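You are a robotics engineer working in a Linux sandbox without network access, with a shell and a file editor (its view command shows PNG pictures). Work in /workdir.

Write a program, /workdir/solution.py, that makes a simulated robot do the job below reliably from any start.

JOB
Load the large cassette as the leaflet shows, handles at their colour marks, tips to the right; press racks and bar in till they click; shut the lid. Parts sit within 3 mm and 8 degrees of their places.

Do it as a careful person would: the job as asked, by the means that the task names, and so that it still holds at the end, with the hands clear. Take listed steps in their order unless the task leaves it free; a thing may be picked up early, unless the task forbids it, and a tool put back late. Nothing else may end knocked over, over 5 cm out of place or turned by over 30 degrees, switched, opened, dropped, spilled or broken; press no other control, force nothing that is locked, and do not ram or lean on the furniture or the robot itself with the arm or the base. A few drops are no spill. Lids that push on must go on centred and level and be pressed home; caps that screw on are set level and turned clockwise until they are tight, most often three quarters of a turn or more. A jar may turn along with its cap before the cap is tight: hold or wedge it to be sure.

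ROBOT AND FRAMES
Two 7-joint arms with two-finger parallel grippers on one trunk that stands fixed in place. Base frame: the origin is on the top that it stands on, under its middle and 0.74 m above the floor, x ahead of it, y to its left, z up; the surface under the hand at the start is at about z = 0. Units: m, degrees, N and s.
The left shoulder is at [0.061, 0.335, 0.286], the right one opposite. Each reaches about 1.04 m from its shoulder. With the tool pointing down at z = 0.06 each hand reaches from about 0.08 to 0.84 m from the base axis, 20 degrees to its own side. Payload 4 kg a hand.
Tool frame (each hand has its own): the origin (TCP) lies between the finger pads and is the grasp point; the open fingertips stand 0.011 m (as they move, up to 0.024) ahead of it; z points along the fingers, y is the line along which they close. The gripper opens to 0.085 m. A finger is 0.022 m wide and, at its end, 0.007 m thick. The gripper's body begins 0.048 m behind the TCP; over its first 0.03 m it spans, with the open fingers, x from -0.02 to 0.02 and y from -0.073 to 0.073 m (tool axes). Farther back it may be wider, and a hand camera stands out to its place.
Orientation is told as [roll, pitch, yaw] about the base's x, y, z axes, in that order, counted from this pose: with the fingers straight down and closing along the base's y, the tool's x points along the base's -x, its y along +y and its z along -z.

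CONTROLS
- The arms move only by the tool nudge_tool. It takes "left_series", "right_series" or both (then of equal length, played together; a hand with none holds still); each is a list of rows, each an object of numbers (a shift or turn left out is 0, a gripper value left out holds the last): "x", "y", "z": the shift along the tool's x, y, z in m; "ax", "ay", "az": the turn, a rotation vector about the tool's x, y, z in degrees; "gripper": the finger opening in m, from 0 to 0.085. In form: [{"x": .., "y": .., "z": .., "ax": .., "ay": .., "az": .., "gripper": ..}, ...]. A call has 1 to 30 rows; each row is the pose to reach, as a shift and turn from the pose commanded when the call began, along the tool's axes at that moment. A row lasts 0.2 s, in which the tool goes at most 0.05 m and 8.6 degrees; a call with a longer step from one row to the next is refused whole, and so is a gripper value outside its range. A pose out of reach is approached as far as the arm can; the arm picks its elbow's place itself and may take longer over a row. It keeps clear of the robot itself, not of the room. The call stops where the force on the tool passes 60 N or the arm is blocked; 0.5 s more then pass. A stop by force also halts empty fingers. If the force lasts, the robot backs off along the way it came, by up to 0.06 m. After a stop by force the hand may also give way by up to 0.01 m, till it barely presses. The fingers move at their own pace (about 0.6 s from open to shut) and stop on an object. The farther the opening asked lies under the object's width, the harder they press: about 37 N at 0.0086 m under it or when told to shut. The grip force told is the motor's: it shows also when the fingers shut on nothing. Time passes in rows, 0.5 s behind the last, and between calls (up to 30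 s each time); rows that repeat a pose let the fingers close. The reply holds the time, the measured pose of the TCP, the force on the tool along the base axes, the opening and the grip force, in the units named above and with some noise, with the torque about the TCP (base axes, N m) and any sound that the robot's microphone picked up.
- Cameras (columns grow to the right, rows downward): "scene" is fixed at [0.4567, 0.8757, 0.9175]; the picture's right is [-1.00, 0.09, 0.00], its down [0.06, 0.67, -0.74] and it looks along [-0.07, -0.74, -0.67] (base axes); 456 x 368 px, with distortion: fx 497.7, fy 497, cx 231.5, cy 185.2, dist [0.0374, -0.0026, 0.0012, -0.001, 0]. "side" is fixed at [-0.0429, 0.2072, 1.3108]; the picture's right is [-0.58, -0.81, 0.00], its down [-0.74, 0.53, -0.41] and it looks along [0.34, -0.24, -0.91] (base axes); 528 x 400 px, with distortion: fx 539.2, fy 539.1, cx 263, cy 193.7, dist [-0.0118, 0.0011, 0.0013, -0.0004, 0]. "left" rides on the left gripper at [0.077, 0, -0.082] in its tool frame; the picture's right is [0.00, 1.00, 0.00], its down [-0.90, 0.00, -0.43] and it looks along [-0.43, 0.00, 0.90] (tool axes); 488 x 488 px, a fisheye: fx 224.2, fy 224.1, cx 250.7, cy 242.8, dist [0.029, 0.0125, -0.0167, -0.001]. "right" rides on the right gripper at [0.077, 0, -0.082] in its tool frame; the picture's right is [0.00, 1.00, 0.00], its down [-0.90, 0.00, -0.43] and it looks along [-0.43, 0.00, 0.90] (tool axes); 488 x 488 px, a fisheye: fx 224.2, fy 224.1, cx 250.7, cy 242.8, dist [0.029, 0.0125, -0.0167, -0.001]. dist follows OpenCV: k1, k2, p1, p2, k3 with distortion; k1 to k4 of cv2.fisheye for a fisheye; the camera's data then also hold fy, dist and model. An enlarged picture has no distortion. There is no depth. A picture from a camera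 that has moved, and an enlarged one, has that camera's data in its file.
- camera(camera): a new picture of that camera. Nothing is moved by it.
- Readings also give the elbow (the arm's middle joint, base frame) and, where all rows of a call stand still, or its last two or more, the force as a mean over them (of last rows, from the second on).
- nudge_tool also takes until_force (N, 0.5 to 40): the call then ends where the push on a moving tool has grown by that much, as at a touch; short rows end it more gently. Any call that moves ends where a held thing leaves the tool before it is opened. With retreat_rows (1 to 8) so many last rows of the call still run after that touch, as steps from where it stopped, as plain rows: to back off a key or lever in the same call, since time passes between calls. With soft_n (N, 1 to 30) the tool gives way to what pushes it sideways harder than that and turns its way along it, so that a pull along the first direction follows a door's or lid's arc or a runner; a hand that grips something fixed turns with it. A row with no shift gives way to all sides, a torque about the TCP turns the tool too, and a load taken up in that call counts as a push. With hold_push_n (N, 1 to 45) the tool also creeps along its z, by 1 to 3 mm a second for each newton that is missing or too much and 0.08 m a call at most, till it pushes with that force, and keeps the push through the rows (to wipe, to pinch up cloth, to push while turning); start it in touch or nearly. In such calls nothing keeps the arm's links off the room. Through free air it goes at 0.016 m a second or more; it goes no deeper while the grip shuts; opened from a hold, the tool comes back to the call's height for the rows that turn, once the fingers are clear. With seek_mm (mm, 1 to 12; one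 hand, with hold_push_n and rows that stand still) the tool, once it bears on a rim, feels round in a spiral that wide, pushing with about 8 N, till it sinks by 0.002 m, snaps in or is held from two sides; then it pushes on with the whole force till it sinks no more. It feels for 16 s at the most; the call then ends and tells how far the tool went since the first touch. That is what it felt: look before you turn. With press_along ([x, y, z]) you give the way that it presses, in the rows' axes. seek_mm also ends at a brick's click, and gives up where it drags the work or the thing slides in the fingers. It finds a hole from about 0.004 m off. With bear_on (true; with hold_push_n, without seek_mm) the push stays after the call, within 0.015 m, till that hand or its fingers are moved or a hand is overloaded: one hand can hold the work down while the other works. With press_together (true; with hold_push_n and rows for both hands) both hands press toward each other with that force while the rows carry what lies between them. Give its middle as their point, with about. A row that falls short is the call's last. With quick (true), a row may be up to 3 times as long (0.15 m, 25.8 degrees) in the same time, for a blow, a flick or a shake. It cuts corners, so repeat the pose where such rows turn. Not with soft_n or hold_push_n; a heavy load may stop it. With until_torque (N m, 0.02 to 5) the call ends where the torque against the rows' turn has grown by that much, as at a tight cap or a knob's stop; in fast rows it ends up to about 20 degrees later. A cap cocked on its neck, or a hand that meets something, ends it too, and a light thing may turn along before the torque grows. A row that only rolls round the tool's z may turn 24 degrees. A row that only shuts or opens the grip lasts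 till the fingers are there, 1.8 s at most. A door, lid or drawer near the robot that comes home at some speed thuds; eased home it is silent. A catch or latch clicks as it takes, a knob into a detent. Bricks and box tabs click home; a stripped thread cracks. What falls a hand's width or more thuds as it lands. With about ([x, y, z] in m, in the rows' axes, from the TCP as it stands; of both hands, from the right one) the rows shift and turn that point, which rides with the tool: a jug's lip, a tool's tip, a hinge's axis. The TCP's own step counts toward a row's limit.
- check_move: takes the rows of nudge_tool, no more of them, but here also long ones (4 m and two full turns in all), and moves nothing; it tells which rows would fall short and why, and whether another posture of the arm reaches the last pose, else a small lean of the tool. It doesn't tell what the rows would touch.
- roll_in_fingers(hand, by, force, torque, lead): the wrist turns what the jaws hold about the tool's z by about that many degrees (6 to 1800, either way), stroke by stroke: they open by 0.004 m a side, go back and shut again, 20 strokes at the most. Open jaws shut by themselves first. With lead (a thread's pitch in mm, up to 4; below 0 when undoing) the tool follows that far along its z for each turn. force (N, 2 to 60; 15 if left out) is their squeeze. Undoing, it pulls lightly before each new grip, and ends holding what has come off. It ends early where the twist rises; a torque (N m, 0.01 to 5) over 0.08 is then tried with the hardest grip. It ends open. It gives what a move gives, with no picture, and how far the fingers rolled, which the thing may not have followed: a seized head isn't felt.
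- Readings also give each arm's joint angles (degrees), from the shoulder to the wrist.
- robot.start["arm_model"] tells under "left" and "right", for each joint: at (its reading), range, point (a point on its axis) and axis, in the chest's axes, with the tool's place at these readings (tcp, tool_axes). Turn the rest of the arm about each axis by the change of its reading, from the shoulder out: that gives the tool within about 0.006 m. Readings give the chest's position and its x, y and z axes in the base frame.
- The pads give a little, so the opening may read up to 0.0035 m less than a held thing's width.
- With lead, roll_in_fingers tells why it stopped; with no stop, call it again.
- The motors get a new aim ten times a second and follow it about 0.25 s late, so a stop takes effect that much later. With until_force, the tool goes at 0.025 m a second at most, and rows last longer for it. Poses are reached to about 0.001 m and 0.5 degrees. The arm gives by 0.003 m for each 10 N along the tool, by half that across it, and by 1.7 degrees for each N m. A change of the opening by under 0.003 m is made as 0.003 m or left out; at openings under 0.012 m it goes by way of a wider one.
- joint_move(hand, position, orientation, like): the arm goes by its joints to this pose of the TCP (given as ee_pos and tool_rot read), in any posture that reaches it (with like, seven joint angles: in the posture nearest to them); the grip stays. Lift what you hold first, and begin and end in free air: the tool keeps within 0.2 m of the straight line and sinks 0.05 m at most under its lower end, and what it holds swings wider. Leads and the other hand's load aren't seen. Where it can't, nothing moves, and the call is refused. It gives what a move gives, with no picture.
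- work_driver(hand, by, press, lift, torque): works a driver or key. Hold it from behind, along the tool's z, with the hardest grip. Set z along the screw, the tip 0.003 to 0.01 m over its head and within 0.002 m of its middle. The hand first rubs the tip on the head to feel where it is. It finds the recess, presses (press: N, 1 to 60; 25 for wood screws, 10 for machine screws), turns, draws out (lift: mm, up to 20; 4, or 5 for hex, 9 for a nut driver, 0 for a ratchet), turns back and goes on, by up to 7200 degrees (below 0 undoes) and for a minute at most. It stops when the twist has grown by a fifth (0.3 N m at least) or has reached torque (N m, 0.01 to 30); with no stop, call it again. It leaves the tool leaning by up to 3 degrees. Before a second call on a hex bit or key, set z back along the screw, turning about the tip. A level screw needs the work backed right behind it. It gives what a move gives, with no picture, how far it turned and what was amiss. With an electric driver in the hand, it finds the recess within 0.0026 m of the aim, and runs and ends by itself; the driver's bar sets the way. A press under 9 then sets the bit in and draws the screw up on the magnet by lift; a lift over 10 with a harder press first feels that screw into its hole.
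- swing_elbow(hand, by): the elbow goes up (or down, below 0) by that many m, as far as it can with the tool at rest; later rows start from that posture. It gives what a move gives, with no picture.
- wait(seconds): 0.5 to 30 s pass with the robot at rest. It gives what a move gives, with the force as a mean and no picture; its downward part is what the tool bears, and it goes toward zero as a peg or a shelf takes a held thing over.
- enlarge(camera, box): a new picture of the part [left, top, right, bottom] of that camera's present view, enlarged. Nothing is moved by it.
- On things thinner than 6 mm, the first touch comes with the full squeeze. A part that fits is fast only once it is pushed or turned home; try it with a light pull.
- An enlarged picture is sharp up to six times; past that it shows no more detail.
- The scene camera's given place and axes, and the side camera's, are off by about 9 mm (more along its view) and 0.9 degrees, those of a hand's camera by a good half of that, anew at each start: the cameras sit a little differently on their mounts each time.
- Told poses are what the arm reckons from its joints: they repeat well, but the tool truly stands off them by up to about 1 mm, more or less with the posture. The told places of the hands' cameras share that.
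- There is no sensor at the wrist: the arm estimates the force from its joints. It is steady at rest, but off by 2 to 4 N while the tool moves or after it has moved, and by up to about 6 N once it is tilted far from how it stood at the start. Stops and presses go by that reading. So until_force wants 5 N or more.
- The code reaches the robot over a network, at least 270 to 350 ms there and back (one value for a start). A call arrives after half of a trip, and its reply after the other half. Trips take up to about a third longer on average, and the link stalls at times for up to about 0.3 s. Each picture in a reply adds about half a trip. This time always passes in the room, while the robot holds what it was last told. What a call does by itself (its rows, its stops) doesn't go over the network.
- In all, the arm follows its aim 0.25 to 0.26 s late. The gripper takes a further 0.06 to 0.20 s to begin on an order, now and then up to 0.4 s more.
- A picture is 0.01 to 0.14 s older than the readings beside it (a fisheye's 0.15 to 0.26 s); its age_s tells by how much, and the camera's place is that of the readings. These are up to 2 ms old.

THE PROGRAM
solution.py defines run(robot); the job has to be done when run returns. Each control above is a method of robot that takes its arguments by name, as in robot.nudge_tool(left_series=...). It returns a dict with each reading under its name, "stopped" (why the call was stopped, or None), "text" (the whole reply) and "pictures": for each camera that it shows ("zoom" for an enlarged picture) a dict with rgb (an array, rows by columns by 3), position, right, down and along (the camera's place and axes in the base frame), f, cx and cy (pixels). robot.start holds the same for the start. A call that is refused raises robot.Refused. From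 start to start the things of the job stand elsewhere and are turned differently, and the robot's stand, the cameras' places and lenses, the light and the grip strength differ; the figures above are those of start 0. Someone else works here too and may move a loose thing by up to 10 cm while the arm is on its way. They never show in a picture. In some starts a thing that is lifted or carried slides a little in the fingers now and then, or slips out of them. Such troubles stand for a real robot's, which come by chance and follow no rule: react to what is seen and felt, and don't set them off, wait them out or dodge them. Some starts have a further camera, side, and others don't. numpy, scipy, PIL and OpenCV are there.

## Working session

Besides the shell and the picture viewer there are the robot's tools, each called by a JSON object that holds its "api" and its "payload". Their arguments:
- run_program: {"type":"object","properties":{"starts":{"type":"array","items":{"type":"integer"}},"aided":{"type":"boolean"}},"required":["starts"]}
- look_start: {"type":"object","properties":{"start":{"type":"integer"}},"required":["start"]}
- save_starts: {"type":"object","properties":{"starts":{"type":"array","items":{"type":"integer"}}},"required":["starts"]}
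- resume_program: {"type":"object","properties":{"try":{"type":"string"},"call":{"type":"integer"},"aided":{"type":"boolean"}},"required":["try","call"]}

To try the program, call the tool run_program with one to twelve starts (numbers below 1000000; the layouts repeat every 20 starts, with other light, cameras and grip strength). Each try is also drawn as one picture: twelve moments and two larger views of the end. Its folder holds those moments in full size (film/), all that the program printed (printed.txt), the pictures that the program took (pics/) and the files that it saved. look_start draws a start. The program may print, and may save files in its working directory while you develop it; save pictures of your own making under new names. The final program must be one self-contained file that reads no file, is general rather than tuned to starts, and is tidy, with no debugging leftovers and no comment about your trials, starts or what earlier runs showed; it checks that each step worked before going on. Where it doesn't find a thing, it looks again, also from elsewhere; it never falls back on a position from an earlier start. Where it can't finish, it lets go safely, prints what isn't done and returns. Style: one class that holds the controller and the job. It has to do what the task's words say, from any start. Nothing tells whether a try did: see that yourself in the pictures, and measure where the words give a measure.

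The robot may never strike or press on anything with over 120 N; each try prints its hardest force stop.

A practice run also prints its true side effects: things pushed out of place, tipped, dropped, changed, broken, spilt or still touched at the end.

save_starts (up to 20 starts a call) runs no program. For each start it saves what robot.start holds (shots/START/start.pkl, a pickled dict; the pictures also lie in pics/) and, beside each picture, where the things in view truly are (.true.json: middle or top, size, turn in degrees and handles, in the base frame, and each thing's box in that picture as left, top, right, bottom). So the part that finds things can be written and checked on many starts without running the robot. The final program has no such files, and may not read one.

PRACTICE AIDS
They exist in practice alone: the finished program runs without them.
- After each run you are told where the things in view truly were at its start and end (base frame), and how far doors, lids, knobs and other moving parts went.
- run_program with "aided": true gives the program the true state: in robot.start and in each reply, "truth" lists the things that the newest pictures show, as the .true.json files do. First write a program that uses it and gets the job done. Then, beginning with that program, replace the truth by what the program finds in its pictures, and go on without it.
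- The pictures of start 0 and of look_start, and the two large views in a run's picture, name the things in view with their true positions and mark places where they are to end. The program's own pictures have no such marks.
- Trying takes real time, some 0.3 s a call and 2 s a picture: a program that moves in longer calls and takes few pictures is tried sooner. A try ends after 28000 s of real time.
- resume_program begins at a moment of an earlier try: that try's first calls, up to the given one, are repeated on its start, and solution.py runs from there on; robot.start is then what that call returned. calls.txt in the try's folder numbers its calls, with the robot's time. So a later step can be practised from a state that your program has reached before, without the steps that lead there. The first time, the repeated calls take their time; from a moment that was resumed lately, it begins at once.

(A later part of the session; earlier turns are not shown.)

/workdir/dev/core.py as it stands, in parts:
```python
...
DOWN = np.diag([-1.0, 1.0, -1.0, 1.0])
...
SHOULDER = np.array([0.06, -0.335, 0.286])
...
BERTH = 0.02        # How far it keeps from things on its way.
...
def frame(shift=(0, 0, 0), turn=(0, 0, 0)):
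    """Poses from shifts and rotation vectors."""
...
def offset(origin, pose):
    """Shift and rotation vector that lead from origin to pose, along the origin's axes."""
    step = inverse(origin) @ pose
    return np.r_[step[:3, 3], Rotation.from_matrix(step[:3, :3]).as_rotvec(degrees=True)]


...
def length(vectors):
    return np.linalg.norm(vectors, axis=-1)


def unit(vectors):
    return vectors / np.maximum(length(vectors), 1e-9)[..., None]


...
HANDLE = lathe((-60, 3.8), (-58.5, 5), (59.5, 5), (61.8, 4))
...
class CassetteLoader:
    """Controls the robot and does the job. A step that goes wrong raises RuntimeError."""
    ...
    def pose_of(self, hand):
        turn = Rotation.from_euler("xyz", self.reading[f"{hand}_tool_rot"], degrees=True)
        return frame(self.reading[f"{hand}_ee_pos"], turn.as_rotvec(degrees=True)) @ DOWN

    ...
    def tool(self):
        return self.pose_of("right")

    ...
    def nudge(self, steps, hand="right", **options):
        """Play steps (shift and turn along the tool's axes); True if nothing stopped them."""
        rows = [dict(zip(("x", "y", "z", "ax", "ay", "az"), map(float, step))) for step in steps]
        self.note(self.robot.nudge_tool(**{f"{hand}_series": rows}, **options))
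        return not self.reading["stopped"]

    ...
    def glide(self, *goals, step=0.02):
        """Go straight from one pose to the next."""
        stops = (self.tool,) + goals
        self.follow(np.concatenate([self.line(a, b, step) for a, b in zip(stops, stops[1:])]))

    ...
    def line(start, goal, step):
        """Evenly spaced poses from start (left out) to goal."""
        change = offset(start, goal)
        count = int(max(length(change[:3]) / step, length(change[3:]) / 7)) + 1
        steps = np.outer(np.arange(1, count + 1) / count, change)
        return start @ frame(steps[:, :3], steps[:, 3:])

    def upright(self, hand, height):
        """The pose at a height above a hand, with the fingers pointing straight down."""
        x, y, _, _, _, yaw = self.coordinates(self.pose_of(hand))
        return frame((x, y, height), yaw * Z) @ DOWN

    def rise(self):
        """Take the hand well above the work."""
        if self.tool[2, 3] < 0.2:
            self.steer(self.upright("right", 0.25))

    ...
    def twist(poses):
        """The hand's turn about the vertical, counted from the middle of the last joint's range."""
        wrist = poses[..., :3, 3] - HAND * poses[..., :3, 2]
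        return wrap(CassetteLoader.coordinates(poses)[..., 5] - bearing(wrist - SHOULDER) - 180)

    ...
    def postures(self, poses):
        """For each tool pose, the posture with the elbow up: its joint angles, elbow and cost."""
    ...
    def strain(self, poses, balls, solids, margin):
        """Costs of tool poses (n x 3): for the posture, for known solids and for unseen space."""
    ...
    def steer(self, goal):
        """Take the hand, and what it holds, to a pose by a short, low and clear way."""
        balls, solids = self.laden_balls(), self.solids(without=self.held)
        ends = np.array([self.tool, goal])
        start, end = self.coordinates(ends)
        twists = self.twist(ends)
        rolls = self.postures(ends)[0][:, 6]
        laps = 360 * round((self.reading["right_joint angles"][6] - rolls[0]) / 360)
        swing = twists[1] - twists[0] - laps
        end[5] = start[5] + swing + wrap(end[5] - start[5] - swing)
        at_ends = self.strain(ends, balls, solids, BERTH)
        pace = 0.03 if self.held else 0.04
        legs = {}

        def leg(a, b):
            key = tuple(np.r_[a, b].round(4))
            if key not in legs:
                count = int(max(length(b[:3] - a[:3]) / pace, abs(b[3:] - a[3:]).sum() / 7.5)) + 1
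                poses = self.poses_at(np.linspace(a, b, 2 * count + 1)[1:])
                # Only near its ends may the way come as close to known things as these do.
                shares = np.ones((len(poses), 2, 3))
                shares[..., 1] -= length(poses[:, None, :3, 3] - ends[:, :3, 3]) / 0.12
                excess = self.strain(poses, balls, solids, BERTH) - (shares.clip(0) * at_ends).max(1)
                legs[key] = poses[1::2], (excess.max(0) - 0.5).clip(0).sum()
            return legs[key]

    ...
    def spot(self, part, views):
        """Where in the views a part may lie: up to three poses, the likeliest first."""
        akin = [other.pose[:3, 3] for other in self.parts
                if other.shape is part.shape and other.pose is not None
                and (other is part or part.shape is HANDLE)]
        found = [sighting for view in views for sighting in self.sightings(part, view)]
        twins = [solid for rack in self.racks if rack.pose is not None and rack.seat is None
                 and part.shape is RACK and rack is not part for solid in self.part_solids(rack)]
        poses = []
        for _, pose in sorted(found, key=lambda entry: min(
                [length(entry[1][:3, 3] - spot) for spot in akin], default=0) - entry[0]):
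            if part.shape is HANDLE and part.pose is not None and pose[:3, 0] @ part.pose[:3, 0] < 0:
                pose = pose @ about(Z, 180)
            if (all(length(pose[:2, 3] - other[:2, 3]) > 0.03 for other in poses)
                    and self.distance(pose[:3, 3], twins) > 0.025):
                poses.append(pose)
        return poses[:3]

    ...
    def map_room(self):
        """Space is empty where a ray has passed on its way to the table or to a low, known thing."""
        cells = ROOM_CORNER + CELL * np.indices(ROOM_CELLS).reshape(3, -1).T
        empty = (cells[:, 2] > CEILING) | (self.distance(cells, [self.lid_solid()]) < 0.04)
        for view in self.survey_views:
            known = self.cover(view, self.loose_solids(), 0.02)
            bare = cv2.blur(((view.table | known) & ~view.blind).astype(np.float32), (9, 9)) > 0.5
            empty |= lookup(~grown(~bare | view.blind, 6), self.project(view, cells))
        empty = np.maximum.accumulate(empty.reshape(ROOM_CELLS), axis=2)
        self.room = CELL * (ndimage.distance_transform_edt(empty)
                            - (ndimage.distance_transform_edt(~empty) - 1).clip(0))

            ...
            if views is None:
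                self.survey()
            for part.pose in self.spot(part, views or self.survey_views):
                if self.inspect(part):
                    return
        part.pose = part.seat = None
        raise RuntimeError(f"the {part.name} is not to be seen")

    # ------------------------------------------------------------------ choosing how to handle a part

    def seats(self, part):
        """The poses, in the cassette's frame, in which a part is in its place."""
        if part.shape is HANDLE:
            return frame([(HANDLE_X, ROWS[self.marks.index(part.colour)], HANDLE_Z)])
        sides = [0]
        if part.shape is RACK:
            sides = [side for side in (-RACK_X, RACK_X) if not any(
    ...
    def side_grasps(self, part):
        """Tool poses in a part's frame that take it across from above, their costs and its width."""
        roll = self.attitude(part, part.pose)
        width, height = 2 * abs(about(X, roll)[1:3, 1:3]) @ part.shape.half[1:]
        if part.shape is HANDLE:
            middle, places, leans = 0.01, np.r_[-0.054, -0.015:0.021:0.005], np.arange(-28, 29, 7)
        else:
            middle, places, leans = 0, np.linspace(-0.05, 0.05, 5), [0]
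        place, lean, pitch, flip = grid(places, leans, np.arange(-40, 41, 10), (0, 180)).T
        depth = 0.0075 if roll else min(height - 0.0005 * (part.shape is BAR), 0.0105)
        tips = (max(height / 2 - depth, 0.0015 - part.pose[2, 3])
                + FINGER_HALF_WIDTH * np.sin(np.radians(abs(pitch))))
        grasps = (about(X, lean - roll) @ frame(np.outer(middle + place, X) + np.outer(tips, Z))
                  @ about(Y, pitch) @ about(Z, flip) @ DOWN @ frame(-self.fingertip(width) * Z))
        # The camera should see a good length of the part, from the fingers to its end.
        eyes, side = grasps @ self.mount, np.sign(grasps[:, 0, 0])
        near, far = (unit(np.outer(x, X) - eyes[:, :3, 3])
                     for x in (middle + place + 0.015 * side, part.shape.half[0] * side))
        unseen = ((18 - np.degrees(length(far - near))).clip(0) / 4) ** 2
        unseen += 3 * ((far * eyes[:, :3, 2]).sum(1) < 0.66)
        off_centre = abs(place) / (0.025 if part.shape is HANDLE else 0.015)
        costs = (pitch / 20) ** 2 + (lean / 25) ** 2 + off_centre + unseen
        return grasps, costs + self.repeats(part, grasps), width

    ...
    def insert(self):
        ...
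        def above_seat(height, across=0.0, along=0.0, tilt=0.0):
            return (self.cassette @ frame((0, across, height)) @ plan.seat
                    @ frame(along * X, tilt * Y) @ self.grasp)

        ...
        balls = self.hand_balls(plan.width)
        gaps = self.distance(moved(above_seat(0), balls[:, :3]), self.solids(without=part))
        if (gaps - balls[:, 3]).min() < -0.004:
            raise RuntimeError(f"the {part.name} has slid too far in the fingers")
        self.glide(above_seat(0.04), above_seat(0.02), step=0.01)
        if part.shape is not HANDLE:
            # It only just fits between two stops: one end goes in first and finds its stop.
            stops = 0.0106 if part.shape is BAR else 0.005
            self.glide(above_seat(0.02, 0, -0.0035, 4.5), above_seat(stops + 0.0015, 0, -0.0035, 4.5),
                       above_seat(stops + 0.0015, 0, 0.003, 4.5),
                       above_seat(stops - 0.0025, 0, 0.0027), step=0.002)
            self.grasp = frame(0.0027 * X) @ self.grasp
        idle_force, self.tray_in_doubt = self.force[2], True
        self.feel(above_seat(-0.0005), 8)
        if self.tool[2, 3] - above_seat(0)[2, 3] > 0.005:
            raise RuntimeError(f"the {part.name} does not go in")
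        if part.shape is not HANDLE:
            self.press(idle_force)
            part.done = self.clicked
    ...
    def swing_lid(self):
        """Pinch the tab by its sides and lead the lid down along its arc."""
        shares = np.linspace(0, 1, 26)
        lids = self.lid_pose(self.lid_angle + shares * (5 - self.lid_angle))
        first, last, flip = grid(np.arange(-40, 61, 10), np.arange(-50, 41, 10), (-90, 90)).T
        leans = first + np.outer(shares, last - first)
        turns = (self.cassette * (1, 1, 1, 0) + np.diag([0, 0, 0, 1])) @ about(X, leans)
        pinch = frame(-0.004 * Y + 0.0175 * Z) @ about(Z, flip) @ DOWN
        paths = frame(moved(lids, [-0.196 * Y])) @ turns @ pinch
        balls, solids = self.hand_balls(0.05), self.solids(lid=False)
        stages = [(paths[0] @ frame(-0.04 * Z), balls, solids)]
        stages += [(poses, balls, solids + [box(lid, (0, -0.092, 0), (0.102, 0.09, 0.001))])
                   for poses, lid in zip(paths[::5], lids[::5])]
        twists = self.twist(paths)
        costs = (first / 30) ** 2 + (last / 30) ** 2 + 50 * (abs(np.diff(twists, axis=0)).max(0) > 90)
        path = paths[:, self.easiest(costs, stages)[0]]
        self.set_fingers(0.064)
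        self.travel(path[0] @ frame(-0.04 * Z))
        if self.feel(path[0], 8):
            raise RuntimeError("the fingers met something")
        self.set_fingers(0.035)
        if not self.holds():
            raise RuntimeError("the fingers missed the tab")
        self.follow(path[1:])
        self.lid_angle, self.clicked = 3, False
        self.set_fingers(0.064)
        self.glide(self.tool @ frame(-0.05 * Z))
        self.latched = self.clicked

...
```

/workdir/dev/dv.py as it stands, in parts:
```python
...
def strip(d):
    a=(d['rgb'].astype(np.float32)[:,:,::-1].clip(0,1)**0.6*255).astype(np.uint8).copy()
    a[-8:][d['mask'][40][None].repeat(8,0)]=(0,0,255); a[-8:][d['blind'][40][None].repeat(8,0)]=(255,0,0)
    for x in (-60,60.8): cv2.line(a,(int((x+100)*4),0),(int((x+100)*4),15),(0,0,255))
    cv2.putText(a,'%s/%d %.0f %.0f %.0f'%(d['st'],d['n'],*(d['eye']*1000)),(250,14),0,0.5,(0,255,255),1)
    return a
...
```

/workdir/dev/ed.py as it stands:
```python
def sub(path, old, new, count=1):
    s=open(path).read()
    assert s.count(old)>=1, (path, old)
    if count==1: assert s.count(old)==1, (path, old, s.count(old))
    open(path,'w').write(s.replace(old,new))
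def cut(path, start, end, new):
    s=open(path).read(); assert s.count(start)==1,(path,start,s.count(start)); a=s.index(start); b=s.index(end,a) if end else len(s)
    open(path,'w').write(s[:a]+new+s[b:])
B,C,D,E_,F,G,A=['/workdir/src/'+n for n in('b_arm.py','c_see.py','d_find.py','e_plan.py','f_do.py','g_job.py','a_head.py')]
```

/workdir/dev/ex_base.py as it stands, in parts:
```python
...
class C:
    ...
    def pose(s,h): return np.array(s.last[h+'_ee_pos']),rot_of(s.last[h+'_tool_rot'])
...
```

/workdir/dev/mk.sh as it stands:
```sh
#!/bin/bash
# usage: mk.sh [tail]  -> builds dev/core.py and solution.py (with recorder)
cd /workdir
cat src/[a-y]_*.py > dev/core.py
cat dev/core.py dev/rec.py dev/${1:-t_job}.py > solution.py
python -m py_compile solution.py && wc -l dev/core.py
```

{"api": "resume_program", "payload": {"try": "021_start38", "call": 256, "aided": true}}

```text
start 38: the program ran to its end; ended at 461 s after 6 calls; force stops 0; side effects: none; picture: runs/023_start38/film.png
truly, at the start (base frame, m): large steel cassette middle [0.383, -0.12, 0.018], turned -84.0 degrees; blue mirror middle [0.356, 0.142, 0.019], turned -55.0 degrees; yellow probe middle [0.406, 0.183, 0.019], turned -55.0 degrees; red scaler middle [0.275, 0.091, 0.019], turned -55.0 degrees; green plugger middle [0.38, 0.164, 0.019], turned -55.0 degrees; purple burnisher middle [0.301, 0.109, 0.019], turned -55.0 degrees; black spatula middle [0.329, 0.125, 0.019], turned -55.0 degrees; notched rack middle [0.354, -0.262, 0.009], turned -89.0 degrees; notched rack middle [0.155, -0.04, 0.006], turned 4.0 degrees; orange holding bar middle [0.312, -0.341, 0.005], turned -71.0 degrees; large cassette lid middle [0.51, -0.107, 0.125], turned to 112.0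 degrees (shut 0.0, open 112.0); instrument rest middle [0.332, 0.148, 0.01], turned -55.0 degrees; leaflet middle [0.644, 0.122, 0.133], turned -97.0 degrees; red waste tray middle [0.28, 0.36, 0.014], turned -90.0 degrees; green trap lid middle [0.29, 0.55, 0.107], turned -90.0 degrees
truly, at the end (base frame, m): large steel cassette middle [0.382, -0.12, 0.018], turned -84.0 degrees; blue mirror middle [0.445, -0.119, 0.019], turned -84.0 degrees; yellow probe middle [0.42, -0.119, 0.019], turned -84.0 degrees; red scaler middle [0.394, -0.118, 0.019], turned -84.0 degrees; green plugger middle [0.379, 0.166, 0.019], turned -55.0 degrees; purple burnisher middle [0.301, 0.111, 0.019], turned -55.0 degrees; black spatula middle [0.321, -0.13, 0.019], turned -84.0 degrees; notched rack middle [0.386, -0.156, 0.015], turned -84.0 degrees; notched rack middle [0.378, -0.083, 0.015], turned 96.0 degrees; orange holding bar middle [0.312, -0.341, 0.005], turned -71.0 degrees; large cassette lid middle [0.509, -0.107, 0.125], turned to 112.0 degrees (shut 0.0, open 112.0); green trap lid middle [0.29, 0.55, 0.107], turned -90.0 degrees; instrument rest middle [0.332, 0.15, 0.01], turned -55.0 degrees; suction trap middle [0.29, 0.55, 0.049], turned -90.0 degrees; clogged strainer middle [0.26, 0.715, 0.04], turned -90.0 degrees; leaflet middle [0.644, 0.122, 0.133], turned -97.0 degrees
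truly, parts that move: large cassette lid turns from 0 (shut) to 112 (open) degrees: 112 at the start, 112 to 112 on the way, 112 at the end; ultraviolet cabinet door turns from 0 (shut) to 110 (open) degrees: 0 at the start, 0 to 0 on the way, 0 at the end
Setback: the arm fell short
Setback: the arm fell short
Setback: the arm fell short
[0.3779, -0.1821, 0.147] [50.7, 68.1, 106.0, 133.9, 107.3, -117.2, -175.3]
```

```bash
cd /workdir/dev; cat ../runs/023_start38/trace.txt | cut -c1-330; sed -n '/def upright/,/def travel/p' ../src/b_arm.py
```

```text
#2 camera 
#3 nudge t=456 [0.3849, -0.1498, 0.0897] [-16.0, -35.3, 106.1] F [-2.6, 1.2, 0.1] g 0.0157 q [24, 36, 36, 136, 94, -59, -175] right hand out of reach, approached as far as the arm can: row 1 (row 1: joint 7 at its end (1 is at the shoulder); short by 0.011 m and 3.0 degrees)
#4 nudge t=458 [0.3789, -0.1803, 0.1286] [-16.0, -35.2, 106.1] F [-1.3, 2.2, -0.2] g 0.0157 q [42, 46, 75, 136, 104, -87, -175] 
#5 nudge t=460 [0.3785, -0.181, 0.1461] [-13.5, -30.4, 104.6] F [-0.7, 0.3, 0.9] g 0.0157 q [51, 68, 106, 134, 107, -118, -175] right hand out of reach, approached as far as the arm can: row 1 (row 1: joint 6, 7 at its end (1 is at the shoulder); short by 0.003 m and 1.0 degrees)
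#6 nudge t=461 [0.3779, -0.1821, 0.147] [-13.4, -30.1, 104.9] F [-1.2, -0.3, 1.6] g 0.0157 q [51, 68, 106, 134, 107, -117, -175] right hand out of reach, approached as far as the arm can: row 1 (row 1: joint 6, 7 at its end (1 is at the shoulder); short by 0.017 m and 5.0 degrees)
    def upright(self, hand, height):
        """The pose at a height above a hand, with the fingers pointing straight down."""
        x, y, _, _, _, yaw = self.coordinates(self.pose_of(hand))
        return frame((x, y, height), yaw * Z) @ DOWN

    def rise(self):
        """Take the hand well above the work."""
        if self.tool[2, 3] < 0.2:
            self.steer(self.upright("right", 0.25))

    def park(self, hand, spot):
        """Raise a hand as far as its posture allows, then go by the joints into an easy one."""
        start = self.pose_of(hand)
        self.nudge([offset(start, pose)
                    for pose in self.line(start, self.upright(hand, spot[2]), 0.04)], hand)
        # The left arm's joints count like those of its mirror image.
        joints = self.postures(frame([(spot[0], -abs(spot[1]), spot[2])], 180 * Z) @ DOWN)[0][0]
        self.note(self.robot.joint_move(hand=hand, position=list(spot), orientation=[0, 0, 180],
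                                        like=joints.tolist()))

    def go_home(self):
        self.rise()
        self.park("right", HOME)

    def unwind(self):
        """Go home if the shoulder or the wrist has flipped over, near to a joint's limit."""
        joints = self.reading["right_joint angles"]
        if abs(joints[0] - self.postures(self.tool[None])[0][0, 0]) > 90 or joints[5] < 0:
            self.go_home()

    def travel(self, goal):
```

```bash
cd /workdir/dev; cat > t38.py <<'EOF'
import glob,re,ast
from core import *
s=CassetteLoader.__new__(CassetteLoader)
for f in sorted(glob.glob('/workdir/runs/01[5-9]_*/trace.txt')+glob.glob('/workdir/runs/02[01]_*/trace.txt')):
    rows=[];ctx=''
    for l in open(f):
        if l.startswith('>>'): ctx=l[3:].split('[')[0].strip()
        if l.startswith('>> advance'): part=l.split('[')[1][:8]
        m=re.match(r'#(\d+) \w+ t=\d+ (\[.*?\]) (\[.*?\]) F .* q (\[.*?\])',l)
        if m:
            p,r,q=[ast.literal_eval(m.group(i)) for i in (2,3,4)]
            T=frame(p,Rotation.from_euler('xyz',r,degrees=True).as_rotvec(degrees=True))@DOWN
            j=s.postures(T[None])[0][0]
            if (q[5]<0 or abs(j[4])>80) and int(m.group(1))>5: rows.append((int(m.group(1)),ctx,q,j.round().astype(int).tolist()))
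    if rows:
        w=max(rows,key=lambda r:abs(r[3][4]))
        print(f.split('/')[3],len(rows),'flipped',sum(r[2][5]<0 for r in rows),w[0],w[1],w[2],w[3][4:])
EOF
python t38.py; ls ../runs | grep -c "01[5-9]_\|02[01]_"
```

```text
015_start3 13 flipped 0 42 set_aside [-45, 71, 0, 90, -99, 70, 162] [-100, 69, 162]
015_start5 22 flipped 0 308 insert [56, 35, -11, 141, 106, 34, 12] [108, 28, 10]
015_start7 15 flipped 0 45 insert [37, 33, 24, 143, -94, 31, -20] [-98, 18, -18]
015_start9 2 flipped 0 198 pick [-45, 46, -33, 135, -78, 11, 107] [-88, 34, 115]
016_start10 3 flipped 0 43 set_aside [48, 65, -9, 87, 87, 70, -149] [81, 64, -148]
016_start13 7 flipped 7 127 insert [-21, 61, -57, 137, -43, -18, 42] [-113, 36, 104]
016_start4 2 flipped 0 390 insert [-80, 37, 5, 136, -80, 34, -12] [-81, 31, -12]
016_start6 7 flipped 0 51 set_aside [15, 49, -19, 117, -98, 22, -20] [-99, 35, -25]
017_start15 14 flipped 3 136 set_aside [-17, 61, -7, 103, -96, 54, 163] [-100, 59, 162]
017_start16 2 flipped 0 180 insert [82, 46, 30, 126, 70, 16, -46] [83, 36, -56]
017_start18 30 flipped 7 136 set_aside [82, 66, 9, 94, 108, 52, -163] [110, 58, -159]
017_start19 7 flipped 0 61 set_aside [-38, 62, -4, 102, -104, 53, 162] [-106, 55, 162]
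018_start21 7 flipped 0 204 insert [54, 43, 13, 128, 108, 24, -65] [103, 33, -59]
018_start35 19 flipped 3 118 set_aside [-2, 67, 7, 111, -115, 77, 175] [-114, 72, 178]
018_start38 6 flipped 0 183 insert [53, 42, 0, 130, 104, 34, -63] [103, 34, -62]
018_start44 6 flipped 0 151 insert [-80, 33, -6, 138, -97, 15, -3] [-99, 18, -2]
019_start63 4 flipped 0 165 pick [40, 34, -6, 140, 92, 26, -49] [90, 22, -48]
019_start65 28 flipped 0 206 insert [44, 32, -7, 141, 114, 20, 19] [117, 16, 16]
019_start67 15 flipped 0 44 insert [21, 32, 4, 143, -100, 21, -14] [-101, 19, -14]
019_start70 7 flipped 0 70 set_aside [-117, -76, -147, 85, 72, 41, -151] [94, 68, -155]
019_start73 4 flipped 0 128 insert [23, 40, 7, 134, -95, 38, 86] [-96, 34, 87]
019_start76 13 flipped 0 42 set_aside [-10, 69, 2, 102, -107, 74, 171] [-107, 73, 172]
019_start79 13 flipped 9 79 set_aside [-41, 64, -12, 104, 72, -50, -9] [-112, 60, 168]
020_start65 27 flipped 0 321 insert [58, 34, -7, 140, 108, 32, 12] [108, 28, 11]
020_start70 4 flipped 0 46 set_aside [-116, -67, -157, 87, 69, 46, -143] [82, 64, -149]
020_start76 21 flipped 14 138 insert [78, 37, 41, 139, 69, -8, 61] [99, 17, 31]
020_start95 12 flipped 3 116 set_aside [-20, 63, -11, 102, -95, 50, 164] [-100, 58, 163]
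020_start98 6 flipped 0 153 insert [52, 42, -1, 130, 106, 35, -64] [104, 34, -63]
021_start107 6 flipped 0 269 insert [24, 37, 1, 140, -91, 30, 66] [-92, 29, 66]
021_start113 6 flipped 0 160 insert [11, 42, -8, 138, -114, 31, 108] [-112, 37, 103]
021_start38 48 flipped 42 244 pick [39, 49, -1, 134, 54, -49, -136] [-127, 49, 43]
021_start65 22 flipped 0 383 insert [45, 38, -26, 140, 104, 44, 16] [109, 29, 9]
021_start76 11 flipped 0 57 set_aside [-16, 67, -11, 96, -98, 52, 162] [-104, 60, 161]
54
```

```bash
cd /workdir/dev; cat > e.py <<'EOF'
from ed import *
cut(B, '    def upright(self, hand, height):', '        # The left arm', '''    def rise(self):
        """Take the hand well above the work."""
        if self.tool[2, 3] > SHOULDER[2]:
            return
        try:
            self.steer(frame((SHOULDER[2] + 0.04 - self.tool[2, 3]) * Z) @ self.tool)
        except RuntimeError:
            # Lifting the whole arm at the shoulder asks nothing of the elbow and the wrist.
            arm = self.tool[:3, 3] - SHOULDER
            lift = np.degrees((0.04 - arm[2]) / length(arm)) * unit(np.cross(arm, Z))
            self.steer(frame(SHOULDER, lift) @ frame(-SHOULDER) @ self.tool)

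    def park(self, hand, spot):
        """Raise a hand as far as its posture allows, then go by the joints into an easy one."""
        start = self.pose_of(hand)
        raised = frame((spot[2] - start[2, 3]) * Z) @ start
        self.nudge([offset(start, pose) for pose in self.line(start, raised, 0.04)], hand)
''')
sub(B, '''        laps = 360 * round((self.reading["right_joint angles"][6] - rolls[0]) / 360)
''', '''        joints = self.reading["right_joint angles"]
        laps = 360 * round((joints[6] - rolls[0]) / 360) * (joints[5] > 0)
''')
EOF
python e.py && ./mk.sh t_res
```

```text
1676 dev/core.py
```

{"api": "resume_program", "payload": {"try": "021_start38", "call": 256, "aided": true}}

```text
start 38: the program ran to its end; ended at 474 s after 7 calls; force stops 0; side effects: none; picture: runs/024_start38/film.png
truly, at the start (base frame, m): large steel cassette middle [0.383, -0.12, 0.018], turned -84.0 degrees; blue mirror middle [0.356, 0.142, 0.019], turned -55.0 degrees; yellow probe middle [0.406, 0.183, 0.019], turned -55.0 degrees; red scaler middle [0.275, 0.091, 0.019], turned -55.0 degrees; green plugger middle [0.38, 0.164, 0.019], turned -55.0 degrees; purple burnisher middle [0.301, 0.109, 0.019], turned -55.0 degrees; black spatula middle [0.329, 0.125, 0.019], turned -55.0 degrees; notched rack middle [0.354, -0.262, 0.009], turned -89.0 degrees; notched rack middle [0.155, -0.04, 0.006], turned 4.0 degrees; orange holding bar middle [0.312, -0.341, 0.005], turned -71.0 degrees; large cassette lid middle [0.51, -0.107, 0.125], turned to 112.0 degrees (shut 0.0, open 112.0); instrument rest middle [0.332, 0.148, 0.01], turned -55.0 degrees; leaflet middle [0.644, 0.122, 0.133], turned -97.0 degrees; red waste tray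 middle [0.28, 0.36, 0.014], turned -90.0 degrees; green trap lid middle [0.29, 0.55, 0.107], turned -90.0 degrees
truly, at the end (base frame, m): large steel cassette middle [0.382, -0.12, 0.018], turned -84.0 degrees; blue mirror middle [0.445, -0.119, 0.019], turned -84.0 degrees; yellow probe middle [0.42, -0.119, 0.019], turned -84.0 degrees; red scaler middle [0.394, -0.118, 0.019], turned -84.0 degrees; green plugger middle [0.379, 0.166, 0.019], turned -55.0 degrees; purple burnisher middle [0.301, 0.111, 0.019], turned -55.0 degrees; black spatula middle [0.321, -0.13, 0.019], turned -84.0 degrees; notched rack middle [0.386, -0.156, 0.015], turned -84.0 degrees; notched rack middle [0.378, -0.083, 0.015], turned 96.0 degrees; orange holding bar middle [0.312, -0.341, 0.005], turned -71.0 degrees; green trap lid middle [0.29, 0.55, 0.107], turned -90.0 degrees; large cassette lid middle [0.509, -0.107, 0.125], turned to 112.0 degrees (shut 0.0, open 112.0); suction trap middle [0.29, 0.55, 0.049], turned -90.0 degrees; clogged strainer middle [0.26, 0.715, 0.04], turned -90.0 degrees
truly, parts that move: large cassette lid turns from 0 (shut) to 112 (open) degrees: 112 at the start, 112 to 112 on the way, 112 at the end
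[0.4207, -0.2001, 0.3997] [22.3, 9.4, 3.2, 79.2, -0.4, 91.5, -19.0]
```

```bash
cd /workdir/dev; cut -c1-200 ../runs/024_start38/trace.txt; awk 'length>100 {print FILENAME": "FNR": "length}' ../src/*.py
```

```text
#2 camera 
#3 nudge t=458 [0.3838, -0.1501, 0.1582] [-18.0, -38.4, 107.3] F [-1.4, 0.9, 0.5] g 0.0157 q [49, 64, 98, 135, 103, -117, -176] right hand out of reach, approached as far as the arm can: row 3 (row 3:
#4 nudge t=460 [0.4004, -0.141, 0.3234] [-49.6, -39.1, 127.7] F [-3.1, 0.2, 2.5] g 0.0157 q [57, 41, 111, 135, 103, -117, -175] 
#5 swing t=461 [0.4006, -0.141, 0.3233] [-49.7, -39.2, 127.8] F [-3.6, 0.2, 2.6] g 0.0157 q [57, 41, 110, 135, 103, -117, -175] right hand out of reach, approached as far as the arm can: row 1
#6 nudge t=462 [0.3998, -0.1416, 0.3253] [-49.7, -39.2, 127.8] F [-2.6, 0.0, 1.6] g 0.0157 q [57, 41, 111, 135, 104, -117, -176] right hand out of reach, approached as far as the arm can: row 1 (row 1
#7 joint t=474 [0.4207, -0.2001, 0.3997] [0.1, 0.1, -179.8] F [0.2, 0.3, 0.2] g 0.0157 q [22, 9, 3, 79, 0, 92, -19] 
../src/b_arm.py: 351: 101
../src/c_see.py: 297: 101
../src/d_find.py: 33: 101
../src/e_plan.py: 2: 102
../src/e_plan.py: 21: 101
../src/f_do.py: 108: 102
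../src/g_job.py: 38: 102
```

```bash
cd /workdir/dev; cat > e.py <<'EOF'
from ed import *
sub(B, '''                excess = self.strain(poses, balls, solids, BERTH) - (shares.clip(0) * at_ends).max(1)
''', '''                allowed = (shares.clip(0) * at_ends).max(1)
                excess = self.strain(poses, balls, solids, BERTH) - allowed
''')
sub(C, '''            if part.shape is HANDLE and part.pose is not None and pose[:3, 0] @ part.pose[:3, 0] < 0:
''', '''            if part.shape is HANDLE and part.pose is not None and (pose.T @ part.pose)[0, 0] < 0:
''')
sub(D, '"""Space is empty where a ray has passed on its way to the table or to a low, known thing."""', '"""Space is empty where a ray has passed on its way to the table or a low, known thing."""')
sub(E_, '# ------------------------------------------------------------------ choosing how to handle a part', '# ------------------------------------------------------------------ planning')
sub(E_, '"""Tool poses in a part\'s frame that take it across from above, their costs and its width."""', '"""Tool poses in a part\'s frame that take it from above, their costs and its width."""')
sub(F, '''            self.glide(above_seat(0.02, 0, -0.0035, 4.5), above_seat(stops + 0.0015, 0, -0.0035, 4.5),
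''', '''            self.glide(above_seat(0.02, 0, -0.0035, 4.5),
                       above_seat(stops + 0.0015, 0, -0.0035, 4.5),
''')
sub(G, '''        twists = self.twist(paths)
        costs = (first / 30) ** 2 + (last / 30) ** 2 + 50 * (abs(np.diff(twists, axis=0)).max(0) > 90)
''', '''        overwound = abs(np.diff(self.twist(paths), axis=0)).max(0) > 90
        costs = (first / 30) ** 2 + (last / 30) ** 2 + 50 * overwound
''')
EOF
python e.py && ./mk.sh; awk 'length>100 {print FILENAME": "FNR": "length}' ../src/*.py
```

```text
1678 dev/core.py
```

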